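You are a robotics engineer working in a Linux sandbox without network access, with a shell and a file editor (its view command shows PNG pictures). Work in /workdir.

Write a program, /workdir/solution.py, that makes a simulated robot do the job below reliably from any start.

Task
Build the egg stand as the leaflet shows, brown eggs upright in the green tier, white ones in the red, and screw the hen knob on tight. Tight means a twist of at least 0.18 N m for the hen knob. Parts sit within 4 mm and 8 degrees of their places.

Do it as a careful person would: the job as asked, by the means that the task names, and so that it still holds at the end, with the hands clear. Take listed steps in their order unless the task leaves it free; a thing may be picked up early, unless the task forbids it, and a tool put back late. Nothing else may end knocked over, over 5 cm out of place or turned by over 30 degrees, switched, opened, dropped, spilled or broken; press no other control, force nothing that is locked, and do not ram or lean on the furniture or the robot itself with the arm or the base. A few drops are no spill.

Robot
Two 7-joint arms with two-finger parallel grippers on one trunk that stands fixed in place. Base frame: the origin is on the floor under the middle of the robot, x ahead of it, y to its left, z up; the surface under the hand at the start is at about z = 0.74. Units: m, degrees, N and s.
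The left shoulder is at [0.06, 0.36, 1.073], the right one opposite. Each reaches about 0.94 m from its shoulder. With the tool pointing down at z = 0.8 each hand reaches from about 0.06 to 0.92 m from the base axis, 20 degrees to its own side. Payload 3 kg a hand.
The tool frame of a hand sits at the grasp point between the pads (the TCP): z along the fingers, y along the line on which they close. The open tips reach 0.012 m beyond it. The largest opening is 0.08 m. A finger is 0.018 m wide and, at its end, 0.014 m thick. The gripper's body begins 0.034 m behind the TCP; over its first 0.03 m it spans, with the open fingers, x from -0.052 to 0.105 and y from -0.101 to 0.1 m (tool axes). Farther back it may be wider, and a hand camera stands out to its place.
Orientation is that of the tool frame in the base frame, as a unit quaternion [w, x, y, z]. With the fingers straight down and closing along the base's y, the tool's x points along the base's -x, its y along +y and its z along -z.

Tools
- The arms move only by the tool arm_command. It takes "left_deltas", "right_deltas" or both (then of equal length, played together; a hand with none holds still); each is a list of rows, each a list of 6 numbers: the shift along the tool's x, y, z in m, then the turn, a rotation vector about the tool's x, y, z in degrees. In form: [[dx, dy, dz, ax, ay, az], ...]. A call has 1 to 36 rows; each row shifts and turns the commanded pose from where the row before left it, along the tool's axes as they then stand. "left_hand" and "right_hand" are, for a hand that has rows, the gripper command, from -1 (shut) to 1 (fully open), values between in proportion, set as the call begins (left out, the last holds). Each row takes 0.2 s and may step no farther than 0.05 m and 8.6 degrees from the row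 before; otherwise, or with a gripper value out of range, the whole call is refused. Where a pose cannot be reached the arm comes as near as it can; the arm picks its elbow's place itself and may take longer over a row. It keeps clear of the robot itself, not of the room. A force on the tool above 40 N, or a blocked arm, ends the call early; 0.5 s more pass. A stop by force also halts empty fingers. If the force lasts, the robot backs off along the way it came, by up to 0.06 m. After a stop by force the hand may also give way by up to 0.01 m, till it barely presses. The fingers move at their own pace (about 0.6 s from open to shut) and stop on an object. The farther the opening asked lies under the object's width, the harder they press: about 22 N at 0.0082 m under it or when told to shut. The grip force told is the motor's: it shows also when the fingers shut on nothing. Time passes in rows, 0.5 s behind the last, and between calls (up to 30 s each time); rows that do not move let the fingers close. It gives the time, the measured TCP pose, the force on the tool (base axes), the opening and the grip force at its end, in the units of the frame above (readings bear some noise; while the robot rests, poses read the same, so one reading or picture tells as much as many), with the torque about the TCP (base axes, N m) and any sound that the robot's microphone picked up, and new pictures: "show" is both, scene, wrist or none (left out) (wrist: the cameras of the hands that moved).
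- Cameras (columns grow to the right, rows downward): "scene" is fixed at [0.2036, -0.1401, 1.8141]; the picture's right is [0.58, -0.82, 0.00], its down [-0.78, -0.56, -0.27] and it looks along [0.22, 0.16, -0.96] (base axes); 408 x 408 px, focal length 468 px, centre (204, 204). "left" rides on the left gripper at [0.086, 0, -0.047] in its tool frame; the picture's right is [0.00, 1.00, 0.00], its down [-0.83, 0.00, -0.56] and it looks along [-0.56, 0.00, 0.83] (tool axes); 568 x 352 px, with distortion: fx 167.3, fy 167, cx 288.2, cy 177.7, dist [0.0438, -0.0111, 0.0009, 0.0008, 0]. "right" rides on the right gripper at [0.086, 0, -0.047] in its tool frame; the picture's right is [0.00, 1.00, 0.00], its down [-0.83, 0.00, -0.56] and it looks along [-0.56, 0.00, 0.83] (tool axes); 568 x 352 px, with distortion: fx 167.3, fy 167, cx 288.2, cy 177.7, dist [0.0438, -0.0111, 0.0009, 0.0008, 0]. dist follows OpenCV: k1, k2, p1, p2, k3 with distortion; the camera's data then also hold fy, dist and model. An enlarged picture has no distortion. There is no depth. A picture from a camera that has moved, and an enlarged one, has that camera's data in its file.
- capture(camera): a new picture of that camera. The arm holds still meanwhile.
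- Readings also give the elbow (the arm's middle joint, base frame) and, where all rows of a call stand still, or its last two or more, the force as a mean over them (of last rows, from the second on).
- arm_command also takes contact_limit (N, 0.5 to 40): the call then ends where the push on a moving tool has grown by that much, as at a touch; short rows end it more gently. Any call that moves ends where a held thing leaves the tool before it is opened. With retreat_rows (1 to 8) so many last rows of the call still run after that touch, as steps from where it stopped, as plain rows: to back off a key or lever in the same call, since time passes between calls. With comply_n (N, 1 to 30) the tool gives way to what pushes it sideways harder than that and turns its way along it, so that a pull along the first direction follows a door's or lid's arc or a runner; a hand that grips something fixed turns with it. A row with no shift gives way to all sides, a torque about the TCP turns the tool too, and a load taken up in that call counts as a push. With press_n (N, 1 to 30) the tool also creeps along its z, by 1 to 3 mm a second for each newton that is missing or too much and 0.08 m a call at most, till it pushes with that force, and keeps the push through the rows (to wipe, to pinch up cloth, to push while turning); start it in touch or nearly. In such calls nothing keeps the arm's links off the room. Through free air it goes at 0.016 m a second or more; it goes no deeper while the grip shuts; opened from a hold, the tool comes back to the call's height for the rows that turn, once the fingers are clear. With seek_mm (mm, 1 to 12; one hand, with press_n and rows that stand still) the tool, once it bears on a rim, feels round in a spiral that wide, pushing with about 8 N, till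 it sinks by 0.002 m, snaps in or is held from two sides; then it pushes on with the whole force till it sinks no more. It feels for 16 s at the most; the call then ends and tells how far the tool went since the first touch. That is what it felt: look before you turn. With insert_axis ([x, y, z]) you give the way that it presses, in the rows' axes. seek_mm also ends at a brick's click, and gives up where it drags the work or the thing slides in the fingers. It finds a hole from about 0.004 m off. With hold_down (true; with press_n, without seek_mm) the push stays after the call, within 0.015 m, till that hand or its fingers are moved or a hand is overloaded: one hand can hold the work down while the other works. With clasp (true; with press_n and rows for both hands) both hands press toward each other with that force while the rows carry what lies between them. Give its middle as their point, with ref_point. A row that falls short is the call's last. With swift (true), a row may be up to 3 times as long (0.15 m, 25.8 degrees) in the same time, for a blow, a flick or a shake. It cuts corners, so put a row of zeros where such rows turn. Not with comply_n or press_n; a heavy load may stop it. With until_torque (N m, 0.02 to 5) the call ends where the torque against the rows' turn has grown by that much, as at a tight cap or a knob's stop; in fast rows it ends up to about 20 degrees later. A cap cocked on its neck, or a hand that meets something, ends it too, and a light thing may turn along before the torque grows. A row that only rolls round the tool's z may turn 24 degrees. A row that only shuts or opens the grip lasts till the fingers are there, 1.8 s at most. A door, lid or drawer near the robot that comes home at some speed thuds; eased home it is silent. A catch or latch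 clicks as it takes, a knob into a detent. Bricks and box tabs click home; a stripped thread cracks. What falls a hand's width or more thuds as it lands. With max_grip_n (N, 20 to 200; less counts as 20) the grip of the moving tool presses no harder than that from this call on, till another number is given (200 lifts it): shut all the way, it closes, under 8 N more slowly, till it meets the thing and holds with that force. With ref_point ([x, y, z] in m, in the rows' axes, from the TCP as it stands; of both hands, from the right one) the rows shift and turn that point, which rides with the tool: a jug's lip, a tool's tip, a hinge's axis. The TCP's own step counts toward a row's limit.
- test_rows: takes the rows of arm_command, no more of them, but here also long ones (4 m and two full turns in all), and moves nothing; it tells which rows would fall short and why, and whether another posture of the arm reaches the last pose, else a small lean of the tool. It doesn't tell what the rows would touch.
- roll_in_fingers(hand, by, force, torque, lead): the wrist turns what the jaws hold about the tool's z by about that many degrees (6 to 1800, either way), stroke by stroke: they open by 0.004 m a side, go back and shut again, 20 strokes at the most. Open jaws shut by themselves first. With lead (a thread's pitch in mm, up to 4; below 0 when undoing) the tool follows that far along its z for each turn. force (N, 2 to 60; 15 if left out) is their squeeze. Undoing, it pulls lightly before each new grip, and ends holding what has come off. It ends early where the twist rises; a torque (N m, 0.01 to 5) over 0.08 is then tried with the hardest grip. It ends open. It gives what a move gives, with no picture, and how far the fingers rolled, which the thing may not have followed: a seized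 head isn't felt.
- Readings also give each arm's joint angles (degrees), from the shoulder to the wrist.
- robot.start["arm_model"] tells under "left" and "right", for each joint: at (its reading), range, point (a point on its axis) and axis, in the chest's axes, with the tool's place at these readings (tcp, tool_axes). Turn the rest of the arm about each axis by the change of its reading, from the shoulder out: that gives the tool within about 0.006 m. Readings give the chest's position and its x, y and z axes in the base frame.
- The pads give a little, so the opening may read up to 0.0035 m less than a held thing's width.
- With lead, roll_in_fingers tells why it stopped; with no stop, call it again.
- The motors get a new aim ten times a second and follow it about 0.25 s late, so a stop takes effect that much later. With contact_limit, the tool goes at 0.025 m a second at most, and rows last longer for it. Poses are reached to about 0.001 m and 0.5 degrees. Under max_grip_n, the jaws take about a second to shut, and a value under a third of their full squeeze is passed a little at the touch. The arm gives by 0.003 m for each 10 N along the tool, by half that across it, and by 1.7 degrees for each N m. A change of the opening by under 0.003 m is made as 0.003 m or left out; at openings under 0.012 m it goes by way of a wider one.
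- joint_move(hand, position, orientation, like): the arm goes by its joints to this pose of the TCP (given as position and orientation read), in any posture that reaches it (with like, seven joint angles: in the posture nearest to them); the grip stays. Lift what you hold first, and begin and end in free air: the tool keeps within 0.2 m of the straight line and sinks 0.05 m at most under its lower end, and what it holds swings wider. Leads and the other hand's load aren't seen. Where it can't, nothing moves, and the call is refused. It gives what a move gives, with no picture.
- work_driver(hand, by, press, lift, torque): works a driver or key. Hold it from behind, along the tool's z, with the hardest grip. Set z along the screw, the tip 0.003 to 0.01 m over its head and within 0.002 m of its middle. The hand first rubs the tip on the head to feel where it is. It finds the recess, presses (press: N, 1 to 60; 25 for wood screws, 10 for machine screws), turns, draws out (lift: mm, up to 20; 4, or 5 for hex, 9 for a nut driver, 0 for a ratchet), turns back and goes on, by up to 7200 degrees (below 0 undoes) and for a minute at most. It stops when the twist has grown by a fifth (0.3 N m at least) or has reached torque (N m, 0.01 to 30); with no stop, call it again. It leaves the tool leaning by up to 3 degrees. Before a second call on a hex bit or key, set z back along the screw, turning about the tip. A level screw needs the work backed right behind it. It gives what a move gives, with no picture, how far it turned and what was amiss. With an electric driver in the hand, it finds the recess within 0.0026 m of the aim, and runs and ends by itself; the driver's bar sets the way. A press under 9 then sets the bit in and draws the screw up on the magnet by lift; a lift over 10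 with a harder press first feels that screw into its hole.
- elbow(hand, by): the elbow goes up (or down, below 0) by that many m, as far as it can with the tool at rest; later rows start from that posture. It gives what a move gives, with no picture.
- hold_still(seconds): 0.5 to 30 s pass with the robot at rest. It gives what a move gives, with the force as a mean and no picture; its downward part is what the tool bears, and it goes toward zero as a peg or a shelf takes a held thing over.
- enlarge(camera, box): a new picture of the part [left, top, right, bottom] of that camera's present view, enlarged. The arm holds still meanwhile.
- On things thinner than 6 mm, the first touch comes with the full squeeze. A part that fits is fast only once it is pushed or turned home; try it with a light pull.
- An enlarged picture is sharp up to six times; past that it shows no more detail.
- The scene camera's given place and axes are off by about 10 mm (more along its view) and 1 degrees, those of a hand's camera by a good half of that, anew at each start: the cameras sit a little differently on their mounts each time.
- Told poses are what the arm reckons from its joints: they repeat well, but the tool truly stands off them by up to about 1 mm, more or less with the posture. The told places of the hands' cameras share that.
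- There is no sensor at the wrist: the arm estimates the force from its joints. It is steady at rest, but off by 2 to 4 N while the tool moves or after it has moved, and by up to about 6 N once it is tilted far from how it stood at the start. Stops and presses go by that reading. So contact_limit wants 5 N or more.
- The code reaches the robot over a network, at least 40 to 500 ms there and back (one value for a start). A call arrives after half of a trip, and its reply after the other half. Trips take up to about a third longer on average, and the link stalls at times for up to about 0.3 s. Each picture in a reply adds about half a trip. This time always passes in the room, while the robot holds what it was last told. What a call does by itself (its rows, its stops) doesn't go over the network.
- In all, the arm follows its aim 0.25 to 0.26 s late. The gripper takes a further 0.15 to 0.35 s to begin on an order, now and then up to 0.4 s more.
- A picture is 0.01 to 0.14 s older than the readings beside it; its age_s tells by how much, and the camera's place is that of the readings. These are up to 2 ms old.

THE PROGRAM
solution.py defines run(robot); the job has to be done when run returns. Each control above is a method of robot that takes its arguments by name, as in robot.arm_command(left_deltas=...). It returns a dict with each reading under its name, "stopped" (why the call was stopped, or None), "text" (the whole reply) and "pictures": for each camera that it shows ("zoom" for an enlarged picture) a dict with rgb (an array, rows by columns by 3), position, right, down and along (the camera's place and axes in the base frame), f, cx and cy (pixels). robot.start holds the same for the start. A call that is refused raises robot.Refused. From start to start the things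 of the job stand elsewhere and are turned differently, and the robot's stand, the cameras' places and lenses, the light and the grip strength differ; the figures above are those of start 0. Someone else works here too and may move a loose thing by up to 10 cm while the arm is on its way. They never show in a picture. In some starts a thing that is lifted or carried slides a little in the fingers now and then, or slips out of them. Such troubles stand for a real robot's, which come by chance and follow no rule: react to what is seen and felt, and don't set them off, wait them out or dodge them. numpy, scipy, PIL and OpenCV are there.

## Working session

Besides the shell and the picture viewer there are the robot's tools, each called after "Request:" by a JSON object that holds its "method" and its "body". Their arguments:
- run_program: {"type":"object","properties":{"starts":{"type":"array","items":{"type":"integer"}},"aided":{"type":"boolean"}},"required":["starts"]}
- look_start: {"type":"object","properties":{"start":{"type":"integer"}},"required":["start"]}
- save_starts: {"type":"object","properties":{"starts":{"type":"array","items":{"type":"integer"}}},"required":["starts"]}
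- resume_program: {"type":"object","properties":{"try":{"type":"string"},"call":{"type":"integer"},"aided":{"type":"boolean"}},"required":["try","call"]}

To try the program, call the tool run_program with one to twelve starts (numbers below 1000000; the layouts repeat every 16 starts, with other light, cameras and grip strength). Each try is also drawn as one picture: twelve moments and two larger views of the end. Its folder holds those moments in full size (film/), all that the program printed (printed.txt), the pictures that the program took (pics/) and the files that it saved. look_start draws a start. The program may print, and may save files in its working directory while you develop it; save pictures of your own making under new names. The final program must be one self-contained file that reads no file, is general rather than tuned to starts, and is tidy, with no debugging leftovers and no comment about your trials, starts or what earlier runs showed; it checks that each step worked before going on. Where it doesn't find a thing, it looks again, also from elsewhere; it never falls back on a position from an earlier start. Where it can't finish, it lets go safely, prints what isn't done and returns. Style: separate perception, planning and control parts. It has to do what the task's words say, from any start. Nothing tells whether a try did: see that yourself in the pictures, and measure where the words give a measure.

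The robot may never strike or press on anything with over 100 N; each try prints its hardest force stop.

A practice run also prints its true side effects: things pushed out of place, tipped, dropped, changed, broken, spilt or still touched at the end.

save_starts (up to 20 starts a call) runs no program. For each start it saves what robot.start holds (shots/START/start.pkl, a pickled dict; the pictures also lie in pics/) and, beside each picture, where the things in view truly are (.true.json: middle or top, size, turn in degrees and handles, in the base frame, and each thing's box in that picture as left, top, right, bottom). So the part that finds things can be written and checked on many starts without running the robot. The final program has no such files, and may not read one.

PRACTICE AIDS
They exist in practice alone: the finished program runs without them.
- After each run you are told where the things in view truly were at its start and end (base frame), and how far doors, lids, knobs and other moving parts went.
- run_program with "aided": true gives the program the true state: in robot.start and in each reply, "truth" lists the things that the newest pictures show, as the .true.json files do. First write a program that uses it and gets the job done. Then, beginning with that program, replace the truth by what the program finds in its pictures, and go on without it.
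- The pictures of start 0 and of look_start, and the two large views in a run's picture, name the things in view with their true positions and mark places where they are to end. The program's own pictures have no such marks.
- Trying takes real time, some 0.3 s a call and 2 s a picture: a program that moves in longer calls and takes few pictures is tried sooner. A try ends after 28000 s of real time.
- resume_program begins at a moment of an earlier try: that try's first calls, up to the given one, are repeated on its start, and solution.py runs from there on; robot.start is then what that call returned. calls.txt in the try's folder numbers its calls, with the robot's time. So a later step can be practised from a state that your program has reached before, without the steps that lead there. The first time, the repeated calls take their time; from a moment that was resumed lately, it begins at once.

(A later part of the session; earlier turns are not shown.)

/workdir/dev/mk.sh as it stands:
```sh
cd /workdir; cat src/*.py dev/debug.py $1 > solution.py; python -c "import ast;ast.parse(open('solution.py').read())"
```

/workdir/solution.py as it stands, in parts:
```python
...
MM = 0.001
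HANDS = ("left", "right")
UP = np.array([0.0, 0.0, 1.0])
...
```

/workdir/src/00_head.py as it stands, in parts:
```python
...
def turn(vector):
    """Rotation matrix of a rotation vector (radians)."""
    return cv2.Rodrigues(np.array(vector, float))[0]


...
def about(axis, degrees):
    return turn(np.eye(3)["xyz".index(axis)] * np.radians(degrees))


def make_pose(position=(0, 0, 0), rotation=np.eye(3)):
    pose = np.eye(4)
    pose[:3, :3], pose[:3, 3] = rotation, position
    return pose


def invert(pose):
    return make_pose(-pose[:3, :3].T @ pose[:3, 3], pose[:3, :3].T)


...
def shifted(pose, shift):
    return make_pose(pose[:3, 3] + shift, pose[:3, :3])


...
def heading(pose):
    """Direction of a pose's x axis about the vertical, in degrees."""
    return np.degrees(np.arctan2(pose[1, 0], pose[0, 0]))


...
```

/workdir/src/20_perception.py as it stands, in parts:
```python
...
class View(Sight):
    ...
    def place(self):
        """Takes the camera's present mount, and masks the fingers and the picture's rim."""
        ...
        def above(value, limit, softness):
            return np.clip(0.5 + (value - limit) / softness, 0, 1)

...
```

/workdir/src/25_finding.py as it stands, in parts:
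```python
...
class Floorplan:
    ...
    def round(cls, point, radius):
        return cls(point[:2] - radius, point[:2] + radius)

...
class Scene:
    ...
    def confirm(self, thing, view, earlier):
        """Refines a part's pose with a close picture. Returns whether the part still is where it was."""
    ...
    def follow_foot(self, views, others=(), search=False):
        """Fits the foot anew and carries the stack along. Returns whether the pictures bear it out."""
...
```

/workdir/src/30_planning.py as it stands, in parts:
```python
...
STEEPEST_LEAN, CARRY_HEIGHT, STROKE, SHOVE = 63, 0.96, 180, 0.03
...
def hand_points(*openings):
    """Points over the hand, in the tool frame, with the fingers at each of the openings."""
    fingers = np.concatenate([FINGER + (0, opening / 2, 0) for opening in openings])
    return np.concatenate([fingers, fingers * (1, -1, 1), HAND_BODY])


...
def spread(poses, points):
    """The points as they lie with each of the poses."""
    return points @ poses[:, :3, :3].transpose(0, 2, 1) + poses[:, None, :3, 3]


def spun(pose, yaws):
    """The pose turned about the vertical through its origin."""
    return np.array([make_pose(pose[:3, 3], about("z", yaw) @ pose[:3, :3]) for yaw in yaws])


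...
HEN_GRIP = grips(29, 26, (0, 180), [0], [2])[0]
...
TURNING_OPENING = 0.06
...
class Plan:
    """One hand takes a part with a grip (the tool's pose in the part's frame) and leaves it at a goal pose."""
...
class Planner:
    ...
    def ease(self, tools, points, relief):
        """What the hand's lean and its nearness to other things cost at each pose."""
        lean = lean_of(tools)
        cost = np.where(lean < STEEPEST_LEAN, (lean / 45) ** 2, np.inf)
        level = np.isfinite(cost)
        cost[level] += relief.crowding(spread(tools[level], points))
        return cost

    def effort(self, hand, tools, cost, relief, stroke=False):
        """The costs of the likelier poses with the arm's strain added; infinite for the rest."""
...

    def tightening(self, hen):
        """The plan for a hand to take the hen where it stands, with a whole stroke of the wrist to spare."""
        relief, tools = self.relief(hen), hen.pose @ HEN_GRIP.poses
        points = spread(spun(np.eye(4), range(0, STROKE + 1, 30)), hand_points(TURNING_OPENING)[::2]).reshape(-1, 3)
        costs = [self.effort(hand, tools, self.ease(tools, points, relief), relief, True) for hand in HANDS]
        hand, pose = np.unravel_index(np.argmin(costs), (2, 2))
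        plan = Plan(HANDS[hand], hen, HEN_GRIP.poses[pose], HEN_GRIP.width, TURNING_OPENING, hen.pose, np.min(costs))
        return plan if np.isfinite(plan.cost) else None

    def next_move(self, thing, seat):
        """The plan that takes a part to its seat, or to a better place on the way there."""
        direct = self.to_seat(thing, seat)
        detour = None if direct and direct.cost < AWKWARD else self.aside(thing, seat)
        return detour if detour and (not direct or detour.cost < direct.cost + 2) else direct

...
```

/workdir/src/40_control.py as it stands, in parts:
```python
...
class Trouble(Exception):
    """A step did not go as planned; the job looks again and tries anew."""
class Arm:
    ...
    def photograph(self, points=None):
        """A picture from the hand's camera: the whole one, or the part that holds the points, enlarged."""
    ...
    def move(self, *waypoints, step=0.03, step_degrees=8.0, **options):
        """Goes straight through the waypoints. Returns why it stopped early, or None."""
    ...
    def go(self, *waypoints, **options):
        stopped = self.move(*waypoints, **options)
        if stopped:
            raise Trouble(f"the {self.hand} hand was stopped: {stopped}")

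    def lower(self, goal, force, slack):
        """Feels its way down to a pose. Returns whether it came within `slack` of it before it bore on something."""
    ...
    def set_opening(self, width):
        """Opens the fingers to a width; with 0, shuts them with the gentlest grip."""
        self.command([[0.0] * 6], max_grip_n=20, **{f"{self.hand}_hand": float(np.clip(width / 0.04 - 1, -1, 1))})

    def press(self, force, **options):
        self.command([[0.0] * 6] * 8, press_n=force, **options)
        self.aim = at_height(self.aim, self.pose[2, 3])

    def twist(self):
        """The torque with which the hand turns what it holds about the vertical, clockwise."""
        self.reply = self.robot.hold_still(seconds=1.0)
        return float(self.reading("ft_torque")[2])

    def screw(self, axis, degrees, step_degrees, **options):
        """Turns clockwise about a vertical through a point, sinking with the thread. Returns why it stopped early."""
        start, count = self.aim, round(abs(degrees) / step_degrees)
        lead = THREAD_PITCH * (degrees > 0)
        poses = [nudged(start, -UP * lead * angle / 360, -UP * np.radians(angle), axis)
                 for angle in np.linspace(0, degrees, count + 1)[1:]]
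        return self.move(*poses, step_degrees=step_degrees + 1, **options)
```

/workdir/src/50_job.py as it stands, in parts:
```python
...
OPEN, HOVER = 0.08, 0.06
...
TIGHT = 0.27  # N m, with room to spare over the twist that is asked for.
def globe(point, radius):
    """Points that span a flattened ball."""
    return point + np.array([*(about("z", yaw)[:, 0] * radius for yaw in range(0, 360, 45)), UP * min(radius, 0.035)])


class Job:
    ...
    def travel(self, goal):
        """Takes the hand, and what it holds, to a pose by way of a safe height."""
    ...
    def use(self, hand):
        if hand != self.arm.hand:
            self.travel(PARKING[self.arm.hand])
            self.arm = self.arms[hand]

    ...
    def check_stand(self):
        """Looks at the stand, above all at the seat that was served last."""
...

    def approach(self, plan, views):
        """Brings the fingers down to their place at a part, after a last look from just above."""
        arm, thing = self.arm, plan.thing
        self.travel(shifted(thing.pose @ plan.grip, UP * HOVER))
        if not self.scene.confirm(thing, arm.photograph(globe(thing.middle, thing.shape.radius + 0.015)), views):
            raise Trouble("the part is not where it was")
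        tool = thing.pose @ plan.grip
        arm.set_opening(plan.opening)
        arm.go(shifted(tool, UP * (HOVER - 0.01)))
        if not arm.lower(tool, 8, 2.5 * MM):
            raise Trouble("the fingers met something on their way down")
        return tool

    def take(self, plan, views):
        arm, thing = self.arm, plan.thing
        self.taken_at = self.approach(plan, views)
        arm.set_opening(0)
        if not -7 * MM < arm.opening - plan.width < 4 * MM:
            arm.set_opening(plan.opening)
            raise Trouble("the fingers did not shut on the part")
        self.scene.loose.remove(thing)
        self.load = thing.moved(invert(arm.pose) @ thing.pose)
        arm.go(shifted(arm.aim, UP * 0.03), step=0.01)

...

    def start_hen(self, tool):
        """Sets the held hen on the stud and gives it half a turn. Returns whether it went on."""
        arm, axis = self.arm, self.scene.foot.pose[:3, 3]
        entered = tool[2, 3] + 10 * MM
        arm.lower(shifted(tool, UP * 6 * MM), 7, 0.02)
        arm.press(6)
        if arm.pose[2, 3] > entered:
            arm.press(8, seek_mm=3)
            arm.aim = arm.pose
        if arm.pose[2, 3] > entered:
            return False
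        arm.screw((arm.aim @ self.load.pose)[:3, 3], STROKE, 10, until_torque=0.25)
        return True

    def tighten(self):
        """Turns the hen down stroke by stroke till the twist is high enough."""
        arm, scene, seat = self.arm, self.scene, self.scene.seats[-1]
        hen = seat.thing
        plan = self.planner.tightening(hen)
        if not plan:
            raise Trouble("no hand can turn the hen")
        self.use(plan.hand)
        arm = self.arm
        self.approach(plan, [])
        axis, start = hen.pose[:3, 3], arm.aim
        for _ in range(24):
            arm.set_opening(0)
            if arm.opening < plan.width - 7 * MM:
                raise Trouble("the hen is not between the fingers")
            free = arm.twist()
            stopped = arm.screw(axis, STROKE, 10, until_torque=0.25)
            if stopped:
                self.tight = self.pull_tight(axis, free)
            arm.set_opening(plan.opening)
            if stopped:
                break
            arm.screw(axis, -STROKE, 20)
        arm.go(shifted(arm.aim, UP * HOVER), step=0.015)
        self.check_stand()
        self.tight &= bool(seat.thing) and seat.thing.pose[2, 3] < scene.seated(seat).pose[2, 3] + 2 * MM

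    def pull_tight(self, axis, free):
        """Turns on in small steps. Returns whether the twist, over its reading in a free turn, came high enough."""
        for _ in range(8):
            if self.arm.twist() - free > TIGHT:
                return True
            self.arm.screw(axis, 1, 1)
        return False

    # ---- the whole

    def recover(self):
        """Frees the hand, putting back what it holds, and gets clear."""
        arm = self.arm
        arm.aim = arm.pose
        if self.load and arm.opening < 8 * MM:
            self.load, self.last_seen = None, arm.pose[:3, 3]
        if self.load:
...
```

```bash
cd /workdir; python - <<'EOF'
import re
p='src/40_control.py'; s=open(p).read()
old=s[s.index('    def screw(self'):]
new='''    def screw(self, degrees, step_degrees, **options):
        """Rolls the hand clockwise and sinks with the thread, or the other way. Returns why it stopped early."""
        poses = [self.aim @ make_pose(UP * THREAD_PITCH * angle / 360, about("z", angle))
                 for angle in np.linspace(0, degrees, round(abs(degrees) / step_degrees) + 1)[1:]]
        return self.move(*poses, step_degrees=step_degrees + 1, **options)
'''
s=s.replace(old,new); open(p,'w').write(s)

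p='src/30_planning.py'; s=open(p).read()
old=s[s.index('    def tightening(self, hen):'):s.index('    def next_move(')]
new='''    def tightening(self, seat):
        """The plan for a hand to take the hen halfway down its thread, with a whole stroke of the wrist to spare."""
        hen, seated = seat.thing, self.scene.seated(seat).pose
        halfway = make_pose(seated[:3, 3] + UP * (hen.pose[2, 3] - seated[2, 3]) / 2, about("z", heading(hen.pose)))
        relief, tools = self.relief(hen), halfway @ HEN_GRIP.poses
        points = spread(spun(np.eye(4), range(0, STROKE + 1, 30)), hand_points(TURNING_OPENING)[::2]).reshape(-1, 3)
        costs = [self.effort(hand, tools, self.ease(tools, points, relief), relief, True) for hand in HANDS]
        hand, pose = np.unravel_index(np.argmin(costs), (2, 2))
        plan = Plan(HANDS[hand], hen, HEN_GRIP.poses[pose], HEN_GRIP.width, TURNING_OPENING, halfway, np.min(costs))
        return plan if np.isfinite(plan.cost) else None

'''
s=s.replace(old,new); open(p,'w').write(s)

p='src/50_job.py'; s=open(p).read()
old=s[s.index('    def start_hen(self'):s.index('    # ---- the whole')]
new='''    def start_hen(self, tool):
        """Sets the held hen on the stud and gives it half a turn. Returns whether it went on."""
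        arm, entered = self.arm, tool[2, 3] + 10 * MM
        arm.lower(shifted(tool, UP * 6 * MM), 7, 0.02)
        arm.press(6)
        if arm.pose[2, 3] > entered:
            arm.press(8, seek_mm=3)
            arm.aim = arm.pose
        if arm.pose[2, 3] > entered:
            return False
        arm.screw(STROKE, 10, until_torque=0.25)
        return True

    def tighten(self):
        """Turns the hen down stroke by stroke till the twist is high enough."""
        scene, seat = self.scene, self.scene.seats[-1]
        plan = self.planner.tightening(seat)
        if not plan:
            raise Trouble("no hand can turn the hen")
        self.use(plan.hand)
        arm, on_foot = self.arm, invert(scene.foot.pose) @ plan.goal @ plan.grip
        self.travel(shifted(scene.foot.pose @ on_foot, UP * HOVER))
        if not scene.follow_foot([arm.photograph(globe(scene.foot.middle, 0.1))]):
            raise Trouble("the stand is not where it was")
        self.reach_down(scene.foot.pose @ on_foot, plan.opening)
        free = []
        for _ in range(24):
            arm.set_opening(0)
            if arm.opening < plan.width - 7 * MM:
                raise Trouble("the hen is not between the fingers")
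            free.append(arm.twist())
            stopped = arm.screw(STROKE, 10, until_torque=0.25)
            if stopped:
                self.tight = self.pull_tight(np.median(free))
            arm.set_opening(plan.opening)
            if stopped:
                break
            arm.screw(-STROKE, 20)
        arm.go(shifted(arm.aim, UP * HOVER), step=0.015)
        self.check_stand()
        self.tight &= bool(seat.thing) and seat.thing.pose[2, 3] < scene.seated(seat).pose[2, 3] + 2 * MM

    def pull_tight(self, free):
        """Turns on in small steps. Returns whether the twist, over its reading at rest, came high enough."""
        for _ in range(8):
            if self.arm.twist() - free > TIGHT:
                return True
            self.arm.screw(1, 1)
        return False

'''
s=s.replace(old,new)
old=s[s.index('    def approach(self'):s.index('    def take(self')]
new='''    def reach_down(self, tool, opening):
        """Brings the fingers, with this opening, down to a pose from just above it."""
        self.arm.set_opening(opening)
        self.arm.go(shifted(tool, UP * (HOVER - 0.01)))
        if not self.arm.lower(tool, 8, 2.5 * MM):
            raise Trouble("the fingers met something on their way down")

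    def approach(self, plan, views):
        """Brings the fingers to their place at a part, after a last look from just above. Returns that place."""
        thing = plan.thing
        self.travel(shifted(thing.pose @ plan.grip, UP * HOVER))
        if not self.scene.confirm(thing, self.arm.photograph(globe(thing.middle, thing.shape.radius + 0.015)), views):
            raise Trouble("the part is not where it was")
        self.reach_down(thing.pose @ plan.grip, plan.opening)
        return thing.pose @ plan.grip

'''
s=s.replace(old,new)
open(p,'w').write(s)
EOF
sleep 60; cat /tmp/sp.out | cut -c1-400
```

```text
0 13s 16 [13]as:hen kno t90>90 r 4.0 w40/56 L19>18 | [13]as:hen kno t90>0 r 3.7 w40/56 L33>57
1 11s 16 [13]as:hen kno t91>90 r 3.2 w26/42 L4>0 | [13]as:hen kno t90>0 l 3.8 w40/56 L33>57
2 8s 14 
3 31s 17 [0]as:white e t0>0 l 0.9 w42/58 L0>0 | [0]as:hen kno t89>0 l 4.5 w40/56 L28>61 | [6]as:long co t90>180 l 7.1 w29/45 L33>57
4 30s 19 [0]sh:hen kno t87>87 r 1.9 w0/0 L0>0 | [4]as:brown e t85>90 l 4.6 w56/72 L16>15 | brown e l 4.4 w42/58 L56>34 | [6]as:long co t90>90 l 4.2 w29/45 L0>0 | long co l 3.8 w29/45 L45>45 | [13]as:hen kno t87>90 r 6.5 w58/74 L5>0 | [13]as:hen kno t90>0 r 3.8 w40/56 L33>57
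5 14s 17 [4]as:brown e t104>90 r 3.8 w42/58 L6>20 | brown e l 4.4 w42/58 L50>40 | [13]as:hen kno t92>90 r 3.2 w26/42 L2>0 | [13]as:hen kno t90>0 l 3.8 w40/56 L33>57
6 28s 17 [6]as:long co t90>90 l 3.8 w29/45 L0>0 | long co l 3.7 w29/45 L45>45 | [13]as:hen kno t90>90 r 3.6 w40/56 L0>6 | [13]as:hen kno t90>0 l 3.9 w40/56 L33>57
7 31s 17 [0]as:long co t59>90 r 5.6 w29/45 L34>15 | long co l 3.8 w29/45 L45>45 | [13]as:hen kno t90>90 r 6.5 w58/74 L11>15 | [13]as:hen kno t90>0 l 4.1 w40/56 L33>57
8 10s 15 [0]as:hen kno t88>0 l 8.3 w40/56 L27>61 | upper s r 3.2 w29/45 L13>24
9 11s 16 [0]as:white e t0>0 r 0.6 w42/58 L0>0 | [13]as:hen kno t87>0 r 6.7 w40/56 L27>61
10 11s 16 [0]as:hen kno t89>90 l 7.6 w58/74 L6>15 | [13]as:hen kno t90>0 l 3.8 w40/56 L33>57
11 26s 16 [6]as:long co t90>90 l 4.2 w29/45 L0>0 | long co l 3.8 w29/45 L50>40 | [13]as:hen kno t90>0 r 4.7 w40/56 L29>61
12 16s 17 [0]as:brown e t0>0 l 1.4 w42/58 L0>0 | lower s r 4.0 w29/45 L22>16 | [13]as:hen kno t88>90 l 4.9 w40/49 L22>21 | [13]as:hen kno t90>0 l 3.8 w40/56 L33>57
13 49s 14 STUCK hen knob
14 8s 15 [0]as:hen kno t90>0 r 6.3 w40/56 L29>61
15 16s 17 [0]as:white e t0>0 r 1.2 w42/58 L0>0 | [13]as:hen kno t89>90 l 4.7 w40/56 L21>21 | [13]as:hen kno t90>0 l 3.8 w40/56 L33>57
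```

```bash
cd /workdir; bash dev/mk.sh
```

```text
(no output)
```

Request:
{"method": "run_program", "body": {"starts": [2,0], "aided": true}}

```text
start 2: the program ran to its end; ended at 1332 s after 679 calls; force stops 0; side effects: none; picture: runs/015_start2/film.png
truly, at the start (base frame, m): egg stand foot middle [0.56, 0.19, 0.827], turned -90.0 degrees; short collar middle [0.352, 0.181, 0.755], turned 12.0 degrees; large egg tier middle [0.59, 0.45, 0.761], turned -45.0 degrees; breakfast egg middle [0.461, 0.082, 0.777], turned 12.0 degrees; breakfast egg middle [0.485, -0.103, 0.781], turned -90.0 degrees; breakfast egg middle [0.37, 0.104, 0.777], turned 66.0 degrees; breakfast egg middle [0.718, -0.076, 0.768], turned -19.0 degrees; long collar middle [0.649, 0.285, 0.769], turned 78.0 degrees; small egg tier middle [0.435, 0.45, 0.761], turned -90.0 degrees; breakfast egg middle [0.393, -0.154, 0.777], turned 47.0 degrees; breakfast egg middle [0.485, -0.028, 0.781], turned -90.0 degrees; breakfast egg middle [0.644, 0.085, 0.777], turned -38.0 degrees; breakfast egg middle [0.625, -0.103, 0.781], turned -90.0 degrees; short collar middle [0.433, 0.322, 0.758], turned -5.0 degrees; hen knob middle [0.558, 0.01, 0.778], turned -124.0 degrees; teal t-shirt middle [0.709, -0.339, 0.775], its own corners (two of the hem, then the upper outer ends) [[0.733, -0.399, 0.741], [0.686, -0.349, 0.741], [0.72, -0.233, 0.741], [0.748, -0.315, 0.741]], the middle of its top edge [0.73, -0.323, 0.817], 17% lying open
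truly, at the end (base frame, m): egg stand foot middle [0.561, 0.19, 0.827], turned -90.0 degrees; short collar middle [0.561, 0.189, 0.776], turned -69.0 degrees; large egg tier middle [0.573, 0.41, 0.761], turned -41.0 degrees; breakfast egg middle [0.461, 0.082, 0.777], turned 12.0 degrees; breakfast egg middle [0.485, -0.102, 0.781], turned -90.0 degrees; breakfast egg middle [0.37, 0.104, 0.777], turned 66.0 degrees; breakfast egg middle [0.718, -0.076, 0.768], turned -19.0 degrees; long collar middle [0.649, 0.285, 0.769], turned 78.0 degrees; small egg tier middle [0.435, 0.45, 0.761], turned -90.0 degrees; breakfast egg middle [0.393, -0.154, 0.777], turned 47.0 degrees; breakfast egg middle [0.485, -0.027, 0.781], turned -90.0 degrees; breakfast egg middle [0.644, 0.085, 0.777], turned -38.0 degrees; breakfast egg middle [0.625, -0.102, 0.781], turned -90.0 degrees; short collar middle [0.433, 0.322, 0.758], turned -5.0 degrees; hen knob middle [0.558, 0.01, 0.778], turned -124.0 degrees
Trying again: the stand is not where it was.
Trying again: the green tier does not go down.
Trying again: the green tier does not go down.
Trying again: the part is not where it was.
Trying again: the stand is not where it was.
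Trying again: the part is not where it was.
Trying again: the stand is not where it was.
Trying again: the stand is not where it was.
Trying again: the stand is not where it was.
Trying again: the stand is not where it was.
Trying again: the stand is not where it was.
Trying again: the stand is not where it was.
Trying again: the stand is not where it was.
Trying again: the stand is not where it was.
Trying again: the green tier does not go down.
Trying again: the part is not where it was.
Trying again: the part is not where it was.
Trying again: the part is not where it was.
Trying again: the part is not where it was.
Trying again: the part is not where it was.
Trying again: the stand is not where it was.
Trying again: the stand is not where it was.
Trying again: the stand is not where it was.
Trying again: the stand is not where it was.
Trying again: the part is not where it was.
Trying again: the stand is not where it was.
Not done: green tier, brown egg, brown egg, brown egg, brown egg, long collar, red tier, white egg, white egg, white egg, white egg, upper short collar, hen knob, tightening the hen knob
calls 679 clock 1332 real 1633 cpu 91

start 0: the program ran to its end; ended at 1960 s after 893 calls; force stops 0; side effects: none; picture: runs/015_start0/film.png
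truly, at the start (base frame, m): egg stand foot middle [0.561, 0.136, 0.827], turned -111.0 degrees; short collar middle [0.35, 0.291, 0.758], turned 30.0 degrees; large egg tier middle [0.54, 0.4, 0.761], turned -45.0 degrees; breakfast egg middle [0.432, 0.13, 0.777], turned -3.0 degrees; breakfast egg middle [0.344, -0.182, 0.777], turned 35.0 degrees; breakfast egg middle [0.505, -0.115, 0.781], turned -90.0 degrees; breakfast egg middle [0.674, -0.102, 0.768], turned 100.0 degrees; long collar middle [0.53, 0.26, 0.769], turned -90.0 degrees; small egg tier middle [0.385, 0.4, 0.761], turned -90.0 degrees; breakfast egg middle [0.365, -0.115, 0.781], turned -90.0 degrees; breakfast egg middle [0.435, -0.077, 0.781], turned -90.0 degrees; breakfast egg middle [0.622, 0.0, 0.777], turned 116.0 degrees; breakfast egg middle [0.575, -0.152, 0.781], turned -90.0 degrees; short collar middle [0.311, 0.02, 0.758], turned 175.0 degrees; hen knob middle [0.393, 0.022, 0.762], turned 180.0 degrees; egg stand leaflet middle [0.801, 0.197, 0.873], turned -92.0 degrees
truly, at the end (base frame, m): egg stand foot middle [0.561, 0.136, 0.827], turned -111.0 degrees; short collar middle [0.561, 0.136, 0.776], turned 9.0 degrees; large egg tier middle [0.562, 0.136, 0.797], turned -112.0 degrees; breakfast egg middle [0.621, 0.112, 0.809], turned -62.0 degrees; breakfast egg middle [0.538, 0.077, 0.809], turned 59.0 degrees; breakfast egg middle [0.502, 0.16, 0.809], turned 174.0 degrees; breakfast egg middle [0.585, 0.196, 0.809], turned 125.0 degrees; long collar middle [0.561, 0.137, 0.829], turned -66.0 degrees; small egg tier middle [0.562, 0.136, 0.861], turned 159.0 degrees; breakfast egg middle [0.365, -0.115, 0.781], turned -90.0 degrees; breakfast egg middle [0.435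, -0.077, 0.781], turned -90.0 degrees; breakfast egg middle [0.617, -0.003, 0.777], turned 114.0 degrees; breakfast egg middle [0.575, -0.152, 0.781], turned -90.0 degrees; short collar middle [0.311, 0.02, 0.758], turned 175.0 degrees; hen knob middle [0.393, 0.022, 0.762], turned 180.0 degrees
Trying again: the part is not where it was.
Trying again: the stand is not where it was.
Trying again: the part is not where it was.
Trying again: the part does not lie in the fingers as it should.
Trying again: the part is not where it was.
Trying again: the part is not where it was.
Trying again: the part is not where it was.
Trying again: the part is not where it was.
Trying again: the part does not lie in the fingers as it should.
Trying again: the part is not where it was.
Trying again: the part is not where it was.
Trying again: the part does not lie in the fingers as it should.
Trying again: the part does not lie in the fingers as it should.
Trying again: the part does not lie in the fingers as it should.
Trying again: the part does not lie in the fingers as it should.
Trying again: the part does not lie in the fingers as it should.
Trying again: the part does not lie in the fingers as it should.
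Trying again: the part does not lie in the fingers as it should.
Trying again: the part does not lie in the fingers as it should.
Trying again: the part does not lie in the fingers as it should.
Trying again: the part does not lie in the fingers as it should.
Trying again: the part does not lie in the fingers as it should.
Trying again: the part does not lie in the fingers as it should.
Trying again: the part does not lie in the fingers as it should.
Trying again: the part does not lie in the fingers as it should.
Trying again: the part does not lie in the fingers as it should.
Not done: white egg, white egg, white egg, white egg, upper short collar, hen knob, tightening the hen knob
calls 893 clock 1960 real 2177 cpu 215
```

```bash
cd /workdir; head -120 runs/015_start2/log.txt | cut -c1-200
```

```text
[34 61] foot True foot: [560.1 189.5 827.8] t0.0 s0.64 ERR[ 0.1 -0.5  0.8] tt0 dyaw-1.5 yaw-1.5
[34 61] foot True foot: [560.2 189.6 828.4] t0.0 s0.68 ERR[ 0.2 -0.4  1.4] tt0 dyaw-1.9 yaw-1.9
[34 61] surveyed foot: [560.2 189.6 828.4] t0.0 s0.68 ERR[ 0.2 -0.4  1.4] tt0 dyaw-1.9 yaw-1.9 cpu3
[34 61] === ADVANCE lower short collar
[34 61] search False
[67 169] found 14 stack 0 [('egg:w', np.float64(0.65)), ('hen:w', np.float64(0.59)), ('long_collar:b', np.float64(0.68)), ('egg:b', np.float64(0.65)), ('egg:w', np.float64(0.68)), ('egg:w', np.float64
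[67 169] decide(2s) to_seat r c3.1 w29/45 L28>0 short_collar:b [352.6 181.6 755.5] t28 -> [560.2 189.6 862.6]
[72 187] anew(1s) to_seat r c3.1 w29/45 L29>0 short_collar:b [352.8 182.5 754.6] t29 -> [560.2 189.6 862.6] | short_collar:b [352.8 182.5 754.6] t28.8 s0.65 ERR[ 0.8  1.5 -0.4] tt29
[75 194] confirm True short_collar:b [352.9 182.5 754.5] t29.1 s0.65 ERR[ 0.9  1.5 -0.5] tt29
[76 196]       arm_ r right_hand=0.12 [348.5 182.6 822.1] w45.1 F[ 1.2 -1.7 -1.5] Tz0.36 
[78 201]       arm_ r contact_limit=8 [349.1 182.6 761.9] w45.1 F[ 0.4 -2.2 -0.1] Tz0.42 
[79 203]       arm_ r right_hand=-1 [349.2 182.6 762.1] w28.3 F[ 0.4 -2.2  0. ] Tz0.41 
[82 210] in hand shift[-3.  -0.1 -1.5] turn15.2 short_collar:b [561.3 191.9 929.8] t15.4 s0.52 ERR[-0.7  2.9  0.8] tt0
[82 210] foot True foot: [561.2 191.6 828.4] t0.0 s0.80 ERR[1.2 1.6 1.4] tt0 dyaw-1.9 yaw-1.9
[84 216]       arm_ r contact_limit=7 [560.7 189.6 879.9] w28.3 F[-2.3 -0.5 -0.1] Tz0.35 
[85 217]       arm_ r right_hand=0.12 [561.6 188.9 879.7] w45.1 F[ 0.2 -1.2 -1.9] Tz0.13 
[88 222]       arm_ r right_hand=1 [561.6 188.9 960.1] w80.1 F[-1.6 -1.5 -0.5] Tz0.20 
[92 228] foot True foot: [561.1 189.7 828.3] t0.0 s0.67 ERR[ 1.1 -0.3  1.3] tt0 dyaw-32.1 yaw-32.1
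[92 228] seated? lower short collar True off[ 0.2 -0.6 -0. ] short_collar:b [561.4 189.2 777.5] t0.4 s0.64 ERR[ 0.4 -0.8  1.5] tt0
[92 228] === ADVANCE green tier
[92 228] decide(0s) to_seat l c1.3 w28/44 L0>0 green_tier:g [590.5 449.6 762.3] t0 -> [561.1 189.7 856.5]
[97 238] anew(0s) to_seat l c1.3 w28/44 L0>0 green_tier:g [590.6 449.7 762.3] t0 -> [561.1 189.7 856.5] | green_tier:g [590.6 449.7 762.3] t0.0 s0.72 ERR[ 0.6 -0.3  1.3] tt0 dyaw-0.0
[99 242] confirm True green_tier:g [590.3 450.1 762.3] t0.0 s0.72 ERR[0.3 0.1 1.3] tt0 dyaw0.2
[100 245]       arm_ l left_hand=0.1 [590.8 449.3 832. ] w44.1 F[-0.3  0.4 -1.1] Tz0.02 
[102 249]       arm_ l contact_limit=8 [590.5 450.2 772.5] w44.1 F[-2.  -1.8  2.1] Tz0.02 
[103 251]       arm_ l left_hand=-1 [590.5 450.1 772.5] w27.6 F[-2.1 -1.2  1.7] Tz0.06 
[106 258] in hand shift[ 0.7  0.2 -0.4] turn0.2 green_tier:g [560.7 189.8 931.6] t0.1 s0.83 ERR[-0.3 -0.2  1.6] tt0 dyaw-0.3
[106 258] foot True foot: [560.9 189.3 828.3] t0.0 s0.54 ERR[ 0.9 -0.7  1.3] tt0 dyaw-32.1 yaw-32.1
[108 262]       arm_ l contact_limit=7 [560.6 189.4 906.3] w27.6 F[ 0.3 -2.1 -0.4] Tz0.00 STOP stopped in row 8 (left hand): the force on th
[110 264]       arm_ l contact_limit=7 [562.6 188.3 908.8] w27.6 F[ 0.3 -0.5 -1.1] Tz-0.03 STOP stopped in row 2 (left hand): the force on th
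[112 266] in hand shift[ 0.5  0.  -0.2] turn2.4 green_tier:g [560.8 189.5 931.3] t2.7 s0.81 ERR[-1.2  0.5  2.3] tt3 dyaw-0.1
[112 266] foot False foot: [560.9 189.3 828.3] t0.0 s0.54 ERR[ 0.9 -0.7  1.3] tt0 dyaw-32.1 yaw-32.1
[112 266] !!! TROUBLE the stand is not where it was
[112 266] === RECOVER
[114 274]       arm_ l contact_limit=5 [590.9 450.8 772.2] w27.6 F[-1.2  0.4  2.9] Tz0.07 
[115 275]       arm_ l left_hand=-0.01 [590.7 450.5 770.4] w39.9 F[ 0.4 -0.7  2.9] Tz0.02 
[118 281]       arm_ l left_hand=1 [589.8 450.5 960.1] w79.8 F[ 0.9 -2.1 -0.6] Tz0.04 
[122 287] foot True foot: [561.5 189.4 828.3] t0.0 s0.62 ERR[ 1.5 -0.6  1.3] tt0 dyaw-32.1 yaw-32.1
[122 287] seated? green tier None
[122 287] === ADVANCE green tier
[122 287] decide(0s) to_seat l c1.2 w28/44 L2>0 green_tier:g [590.  451.9 762.5] t2 -> [561.5 189.4 856.5]
[126 295] anew(0s) to_seat l c1.3 w28/44 L0>0 green_tier:g [591.1 451.5 762.3] t0 -> [561.5 189.4 856.5] | green_tier:g [591.1 451.5 762.3] t0.0 s0.83 ERR[0.1 0.5 1.3] tt0 dyaw0.2
[128 299] confirm True green_tier:g [591.  451.5 762.3] t0.0 s0.83 ERR[-0.   0.5  1.3] tt0 dyaw0.2
[129 302]       arm_ l left_hand=0.1 [590.8 451.7 831.6] w43.7 F[-0.1 -0.1  1.2] Tz-0.02 
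[131 307]       arm_ l contact_limit=8 [590.9 451.3 772.1] w43.7 F[-0.5 -1.8  2.6] Tz-0.01 
[132 309]       arm_ l left_hand=-1 [590.9 451.3 772.3] w27.6 F[ 0.2 -1.5  2.7] Tz-0.06 
[135 315] in hand shift[ 0.6 -0.  -0.3] turn0.2 green_tier:g [560.8 189.  932.2] t0.3 s0.83 ERR[-1.2  0.   2.2] tt0 dyaw0.1
[135 315] foot True foot: [560.7 189.8 828.3] t0.0 s0.53 ERR[ 0.7 -0.2  1.3] tt0 dyaw-32.1 yaw-32.1
[137 319]       arm_ l contact_limit=7 [560.8 189.2 907.1] w27.6 F[ 0.  -1.2 -1. ] Tz0.00 STOP stopped in row 8 (left hand): the force on th
[139 322]       arm_ l contact_limit=7 [560.9 189.1 906. ] w27.6 F[-0.9 -1.8  2.6] Tz0.09 STOP stopped in row 3 (left hand): the force on th
[141 323] in hand shift[ 0.4  0.  -0.2] turn2.1 green_tier:g [561.8 189.7 931.6] t2.2 s0.81 ERR[-1.2  0.7  2.6] tt2 dyaw0.3
[141 323] foot True foot: [560.2 190.1 828.3] t0.0 s0.51 ERR[0.2 0.1 1.3] tt0 dyaw-32.1 yaw-32.1
[143 328]       arm_ l contact_limit=7 [561.5 189.4 906.4] w27.6 F[-2.2 -1.   1.5] Tz-0.01 STOP stopped in row 8 (left hand): the force on th
[145 330]       arm_ l contact_limit=7 [561.5 189.2 905.5] w27.6 F[-0.5 -2.6  2. ] Tz0.01 STOP stopped in row 3 (left hand): the force on th
[147 332] in hand shift[ 0.5  0.  -0.4] turn2.5 green_tier:g [561.8 188.9 931.5] t2.3 s0.82 ERR[-1.2  0.9  2.5] tt3 dyaw-0.1
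[147 332] foot True foot: [560.5 190.  828.3] t0.0 s0.52 ERR[ 0.5 -0.   1.3] tt0 dyaw-32.1 yaw-32.1
[149 335]       arm_ l contact_limit=7 [563.5 188.2 926.2] w27.6 F[-2.5 -0.2 -1.9] Tz0.06 STOP stopped in row 4 (left hand): the force on th
[151 339]       arm_ l contact_limit=7 [561.2 188.4 906.7] w27.6 F[-1.3  0.6 -0.7] Tz0.07 STOP stopped in row 7 (left hand): the force on th
[153 341]       arm_ l contact_limit=7 [563.3 188.6 908.3] w27.6 F[-0.8  1.2  1.1] Tz0.02 STOP stopped in row 3 (left hand): the force on th
[153 341] !!! TROUBLE the green tier does not go down
[153 341] === RECOVER
[155 348]       arm_ l contact_limit=5 [591.1 450.9 771.3] w27.6 F[-0.2 -0.3  3.5] Tz0.02 
[156 350]       arm_ l left_hand=-0.01 [591.  450.9 771.2] w39.9 F[ 0.5 -0.1 -0.5] Tz0.01 
[159 356]       arm_ l left_hand=1 [591.6 451.6 959. ] w79.8 F[-1.1 -1.2  0.7] Tz0.00 
[163 362] foot True foot: [561.2 189.7 828.3] t0.0 s0.73 ERR[ 1.2 -0.3  1.3] tt0 dyaw-32.1 yaw-32.1
[163 362] seated? green tier None
[163 362] === ADVANCE green tier
[163 362] decide(0s) to_seat l c1.2 w28/44 L5>0 green_tier:g [590.  452.2 762.2] t5 -> [561.2 189.7 856.5]
[167 369] anew(0s) to_seat l c1.3 w28/44 L0>0 green_tier:g [591.2 451.8 762.3] t0 -> [561.2 189.7 856.5] | green_tier:g [591.2 451.8 762.3] t0.0 s0.70 ERR[0.2 0.8 1.3] tt0 dyaw0.5
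[169 372] confirm True green_tier:g [590.7 452.  762.3] t0.0 s0.70 ERR[-0.3  1.   1.3] tt0 dyaw0.3
[170 376]       arm_ l left_hand=0.1 [591.1 451.3 831.6] w43.7 F[0.4 1.1 1. ] Tz-0.07 
[172 380]       arm_ l contact_limit=8 [590.6 452.1 772.1] w43.7 F[-2.9 -0.9  1.3] Tz0.03 
[173 382]       arm_ l left_hand=-1 [590.5 452.1 771.9] w27.6 F[-3.1 -1.4  2.3] Tz0.03 
[176 388] in hand shift[ 0.5  0.1 -0.1] turn0.0 green_tier:g [560.7 189.7 931.8] t0.2 s0.84 ERR[-1.3  0.7  1.8] tt0 dyaw-0.1
[176 388] foot True foot: [561.  189.8 828.3] t0.0 s0.55 ERR[ 1.  -0.2  1.3] tt0 dyaw-32.1 yaw-32.1
[178 393]       arm_ l contact_limit=7 [560.5 190.1 906.5] w27.6 F[ 0.9 -0.6  0.7] Tz-0.02 STOP stopped in row 8 (left hand): the force on th
[180 395]       arm_ l contact_limit=7 [561.3 189.7 906.7] w27.6 F[-0.3 -0.1 -0.9] Tz-0.03 STOP stopped in row 3 (left hand): the force on th
[182 397] in hand shift[ 0.7  0.  -0.5] turn2.9 green_tier:g [560.8 189.3 931.6] t2.9 s0.83 ERR[-1.2  0.3  1.6] tt3 dyaw0.0
[182 397] foot True foot: [560.6 189.8 828.3] t0.0 s0.53 ERR[ 0.6 -0.2  1.3] tt0 dyaw-32.1 yaw-32.1
[184 401]       arm_ l contact_limit=7 [561.  188.9 907.7] w27.6 F[-1.7 -0.7  2.2] Tz-0.02 STOP stopped in row 8 (left hand): the force on th
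[186 404]       arm_ l contact_limit=7 [561.  189.3 906.1] w27.6 F[-3.1  1.9  0.7] Tz0.06 STOP stopped in row 3 (left hand): the force on th
[188 406] in hand shift[ 0.3 -0.  -0.2] turn2.2 green_tier:g [561.5 189.7 931.2] t2.0 s0.82 ERR[-0.5  0.7  2.2] tt2 dyaw-0.1
[188 406] foot True foot: [560.6 190.2 828.3] t0.0 s0.53 ERR[0.6 0.2 1.3] tt0 dyaw-32.1 yaw-32.1
[190 410]       arm_ l contact_limit=7 [561.9 189.9 907.2] w27.6 F[-0.1 -1.  -0.6] Tz0.05 STOP stopped in row 8 (left hand): the force on th
[192 413]       arm_ l contact_limit=7 [562.4 189.6 908.3] w27.6 F[ 1.   1.8 -2. ] Tz-0.06 STOP stopped in row 3 (left hand): the force on th
[192 413] !!! TROUBLE the green tier does not go down
[192 413] === RECOVER
[194 419]       arm_ l contact_limit=5 [590.5 451.6 799.5] w27.6 F[-1.8 -3.8 -0.4] Tz0.05 STOP stopped in row 4 (left hand): the force on th
[196 422]       arm_ l contact_limit=5 [591.  452.1 779.1] w27.6 F[-1.4 -1.3 -1.2] Tz-0.05 STOP stopped in row 7 (left hand): the force on th
[197 424]       arm_ l left_hand=-0.01 [591.3 452.1 779.6] w39.9 F[ 0.2 -1.2 -0.1] Tz-0.03 
[200 430]       arm_ l left_hand=1 [591.1 451.9 960.7] w79.8 F[-1.  -1.  -0.2] Tz-0.06 
[204 435] foot True foot: [560.9 189.1 828.3] t0.0 s0.74 ERR[ 0.9 -0.9  1.3] tt0 dyaw-32.1 yaw-32.1
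[204 435] seated? green tier None
[204 435] === ADVANCE green tier
[204 435] decide(0s) to_seat l c1.3 w28/44 L5>0 green_tier:g [590.2 453.1 770.3] t5 -> [560.9 189.1 856.5]
[208 443] === ADVANCE green tier
[208 443] decide(0s) to_seat l c1.3 w28/44 L0>0 green_tier:g [591.5 452.7 762.3] t0 -> [560.9 189.1 856.5]
[212 449] anew(0s) to_seat l c1.3 w28/44 L0>0 green_tier:g [590.9 452.8 762.3] t0 -> [560.9 189.1 856.5] | green_tier:g [590.9 452.8 762.3] t0.0 s0.84 ERR[-0.1  0.8  1.3] tt0 dyaw0.0
[214 453] confirm False green_tier:g [590.9 452.8 762.3] t0.0 s0.84 ERR[16.9 54.8  1.3] tt0 dyaw0.0
[214 453] !!! TROUBLE the part is not where it was
[214 453] === RECOVER
[219 462] foot True foot: [561.1 189.2 828.3] t0.0 s0.72 ERR[ 1.1 -0.8  1.3] tt0 dyaw-32.1 yaw-32.1
[219 462] seated? green tier None
[219 462] === ADVANCE green tier
[219 462] decide(0s) to_seat l c1.3 w28/44 L0>0 green_tier:g [590.9 452.8 762.3] t0 -> [561.1 189.2 856.5]
[223 470] === ADVANCE green tier
[223 470] decide(0s) to_seat l c1.3 w28/44 L0>0 green_tier:g [575.  397.8 762.3] t0 -> [561.1 189.2 856.5]
[227 477] anew(0s) to_seat l c1.3 w28/44 L0>0 green_tier:g [574.3 398.1 762.3] t0 -> [561.1 189.2 856.5] | green_tier:g [574.3 398.1 762.3] t0.0 s0.80 ERR[0.3 0.1 1.3] tt0 dyaw-0.3
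[229 481] confirm True green_tier:g [574.1 398.4 762.3] t0.0 s0.80 ERR[0.1 0.4 1.3] tt0 dyaw-0.2
[230 484]       arm_ l left_hand=0.1 [575.  397.9 832.1] w43.7 F[0.  0.9 0.3] Tz0.11 
[232 488]       arm_ l contact_limit=8 [574.5 398.3 772.6] w43.7 F[-1.3  0.2  3.3] Tz-0.01 
[233 490]       arm_ l left_hand=-1 [574.2 398.3 772.4] w27.6 F[-1.7  0.   3. ] Tz0.00 
[236 496] in hand shift[ 0.3  0.1 -0.2] turn0.1 green_tier:g [560.7 189.  932.1] t0.2 s0.82 ERR[-1.3  1.   2.1] tt0 dyaw-0.5
[236 496] foot False foot: [561.1 189.2 828.3] t0.0 s0.72 ERR[ 1.1 -0.8  1.3] tt0 dyaw-32.1 yaw-32.1
[236 496] !!! TROUBLE the stand is not where it was
[236 496] === RECOVER
[238 503]       arm_ l contact_limit=5 [573.7 398.5 772.4] w27.6 F[-1.5  0.3  0.5] Tz0.01 STOP stopped in row 9 (left hand): the force on th
[239 505]       arm_ l left_hand=-0.01 [573.7 398.5 772.4] w39.9 F[-1.5  0.1  1.1] Tz0.02 
[242 511]       arm_ l left_hand=1 [573.2 398.7 959.9] w79.8 F[-0.3 -0.4 -0.4] Tz0.04 
[246 516] foot True foot: [561.  189.6 828.3] t0.0 s0.75 ERR[ 1.  -0.4  1.3] tt0 dyaw-32.1 yaw-32.1
```

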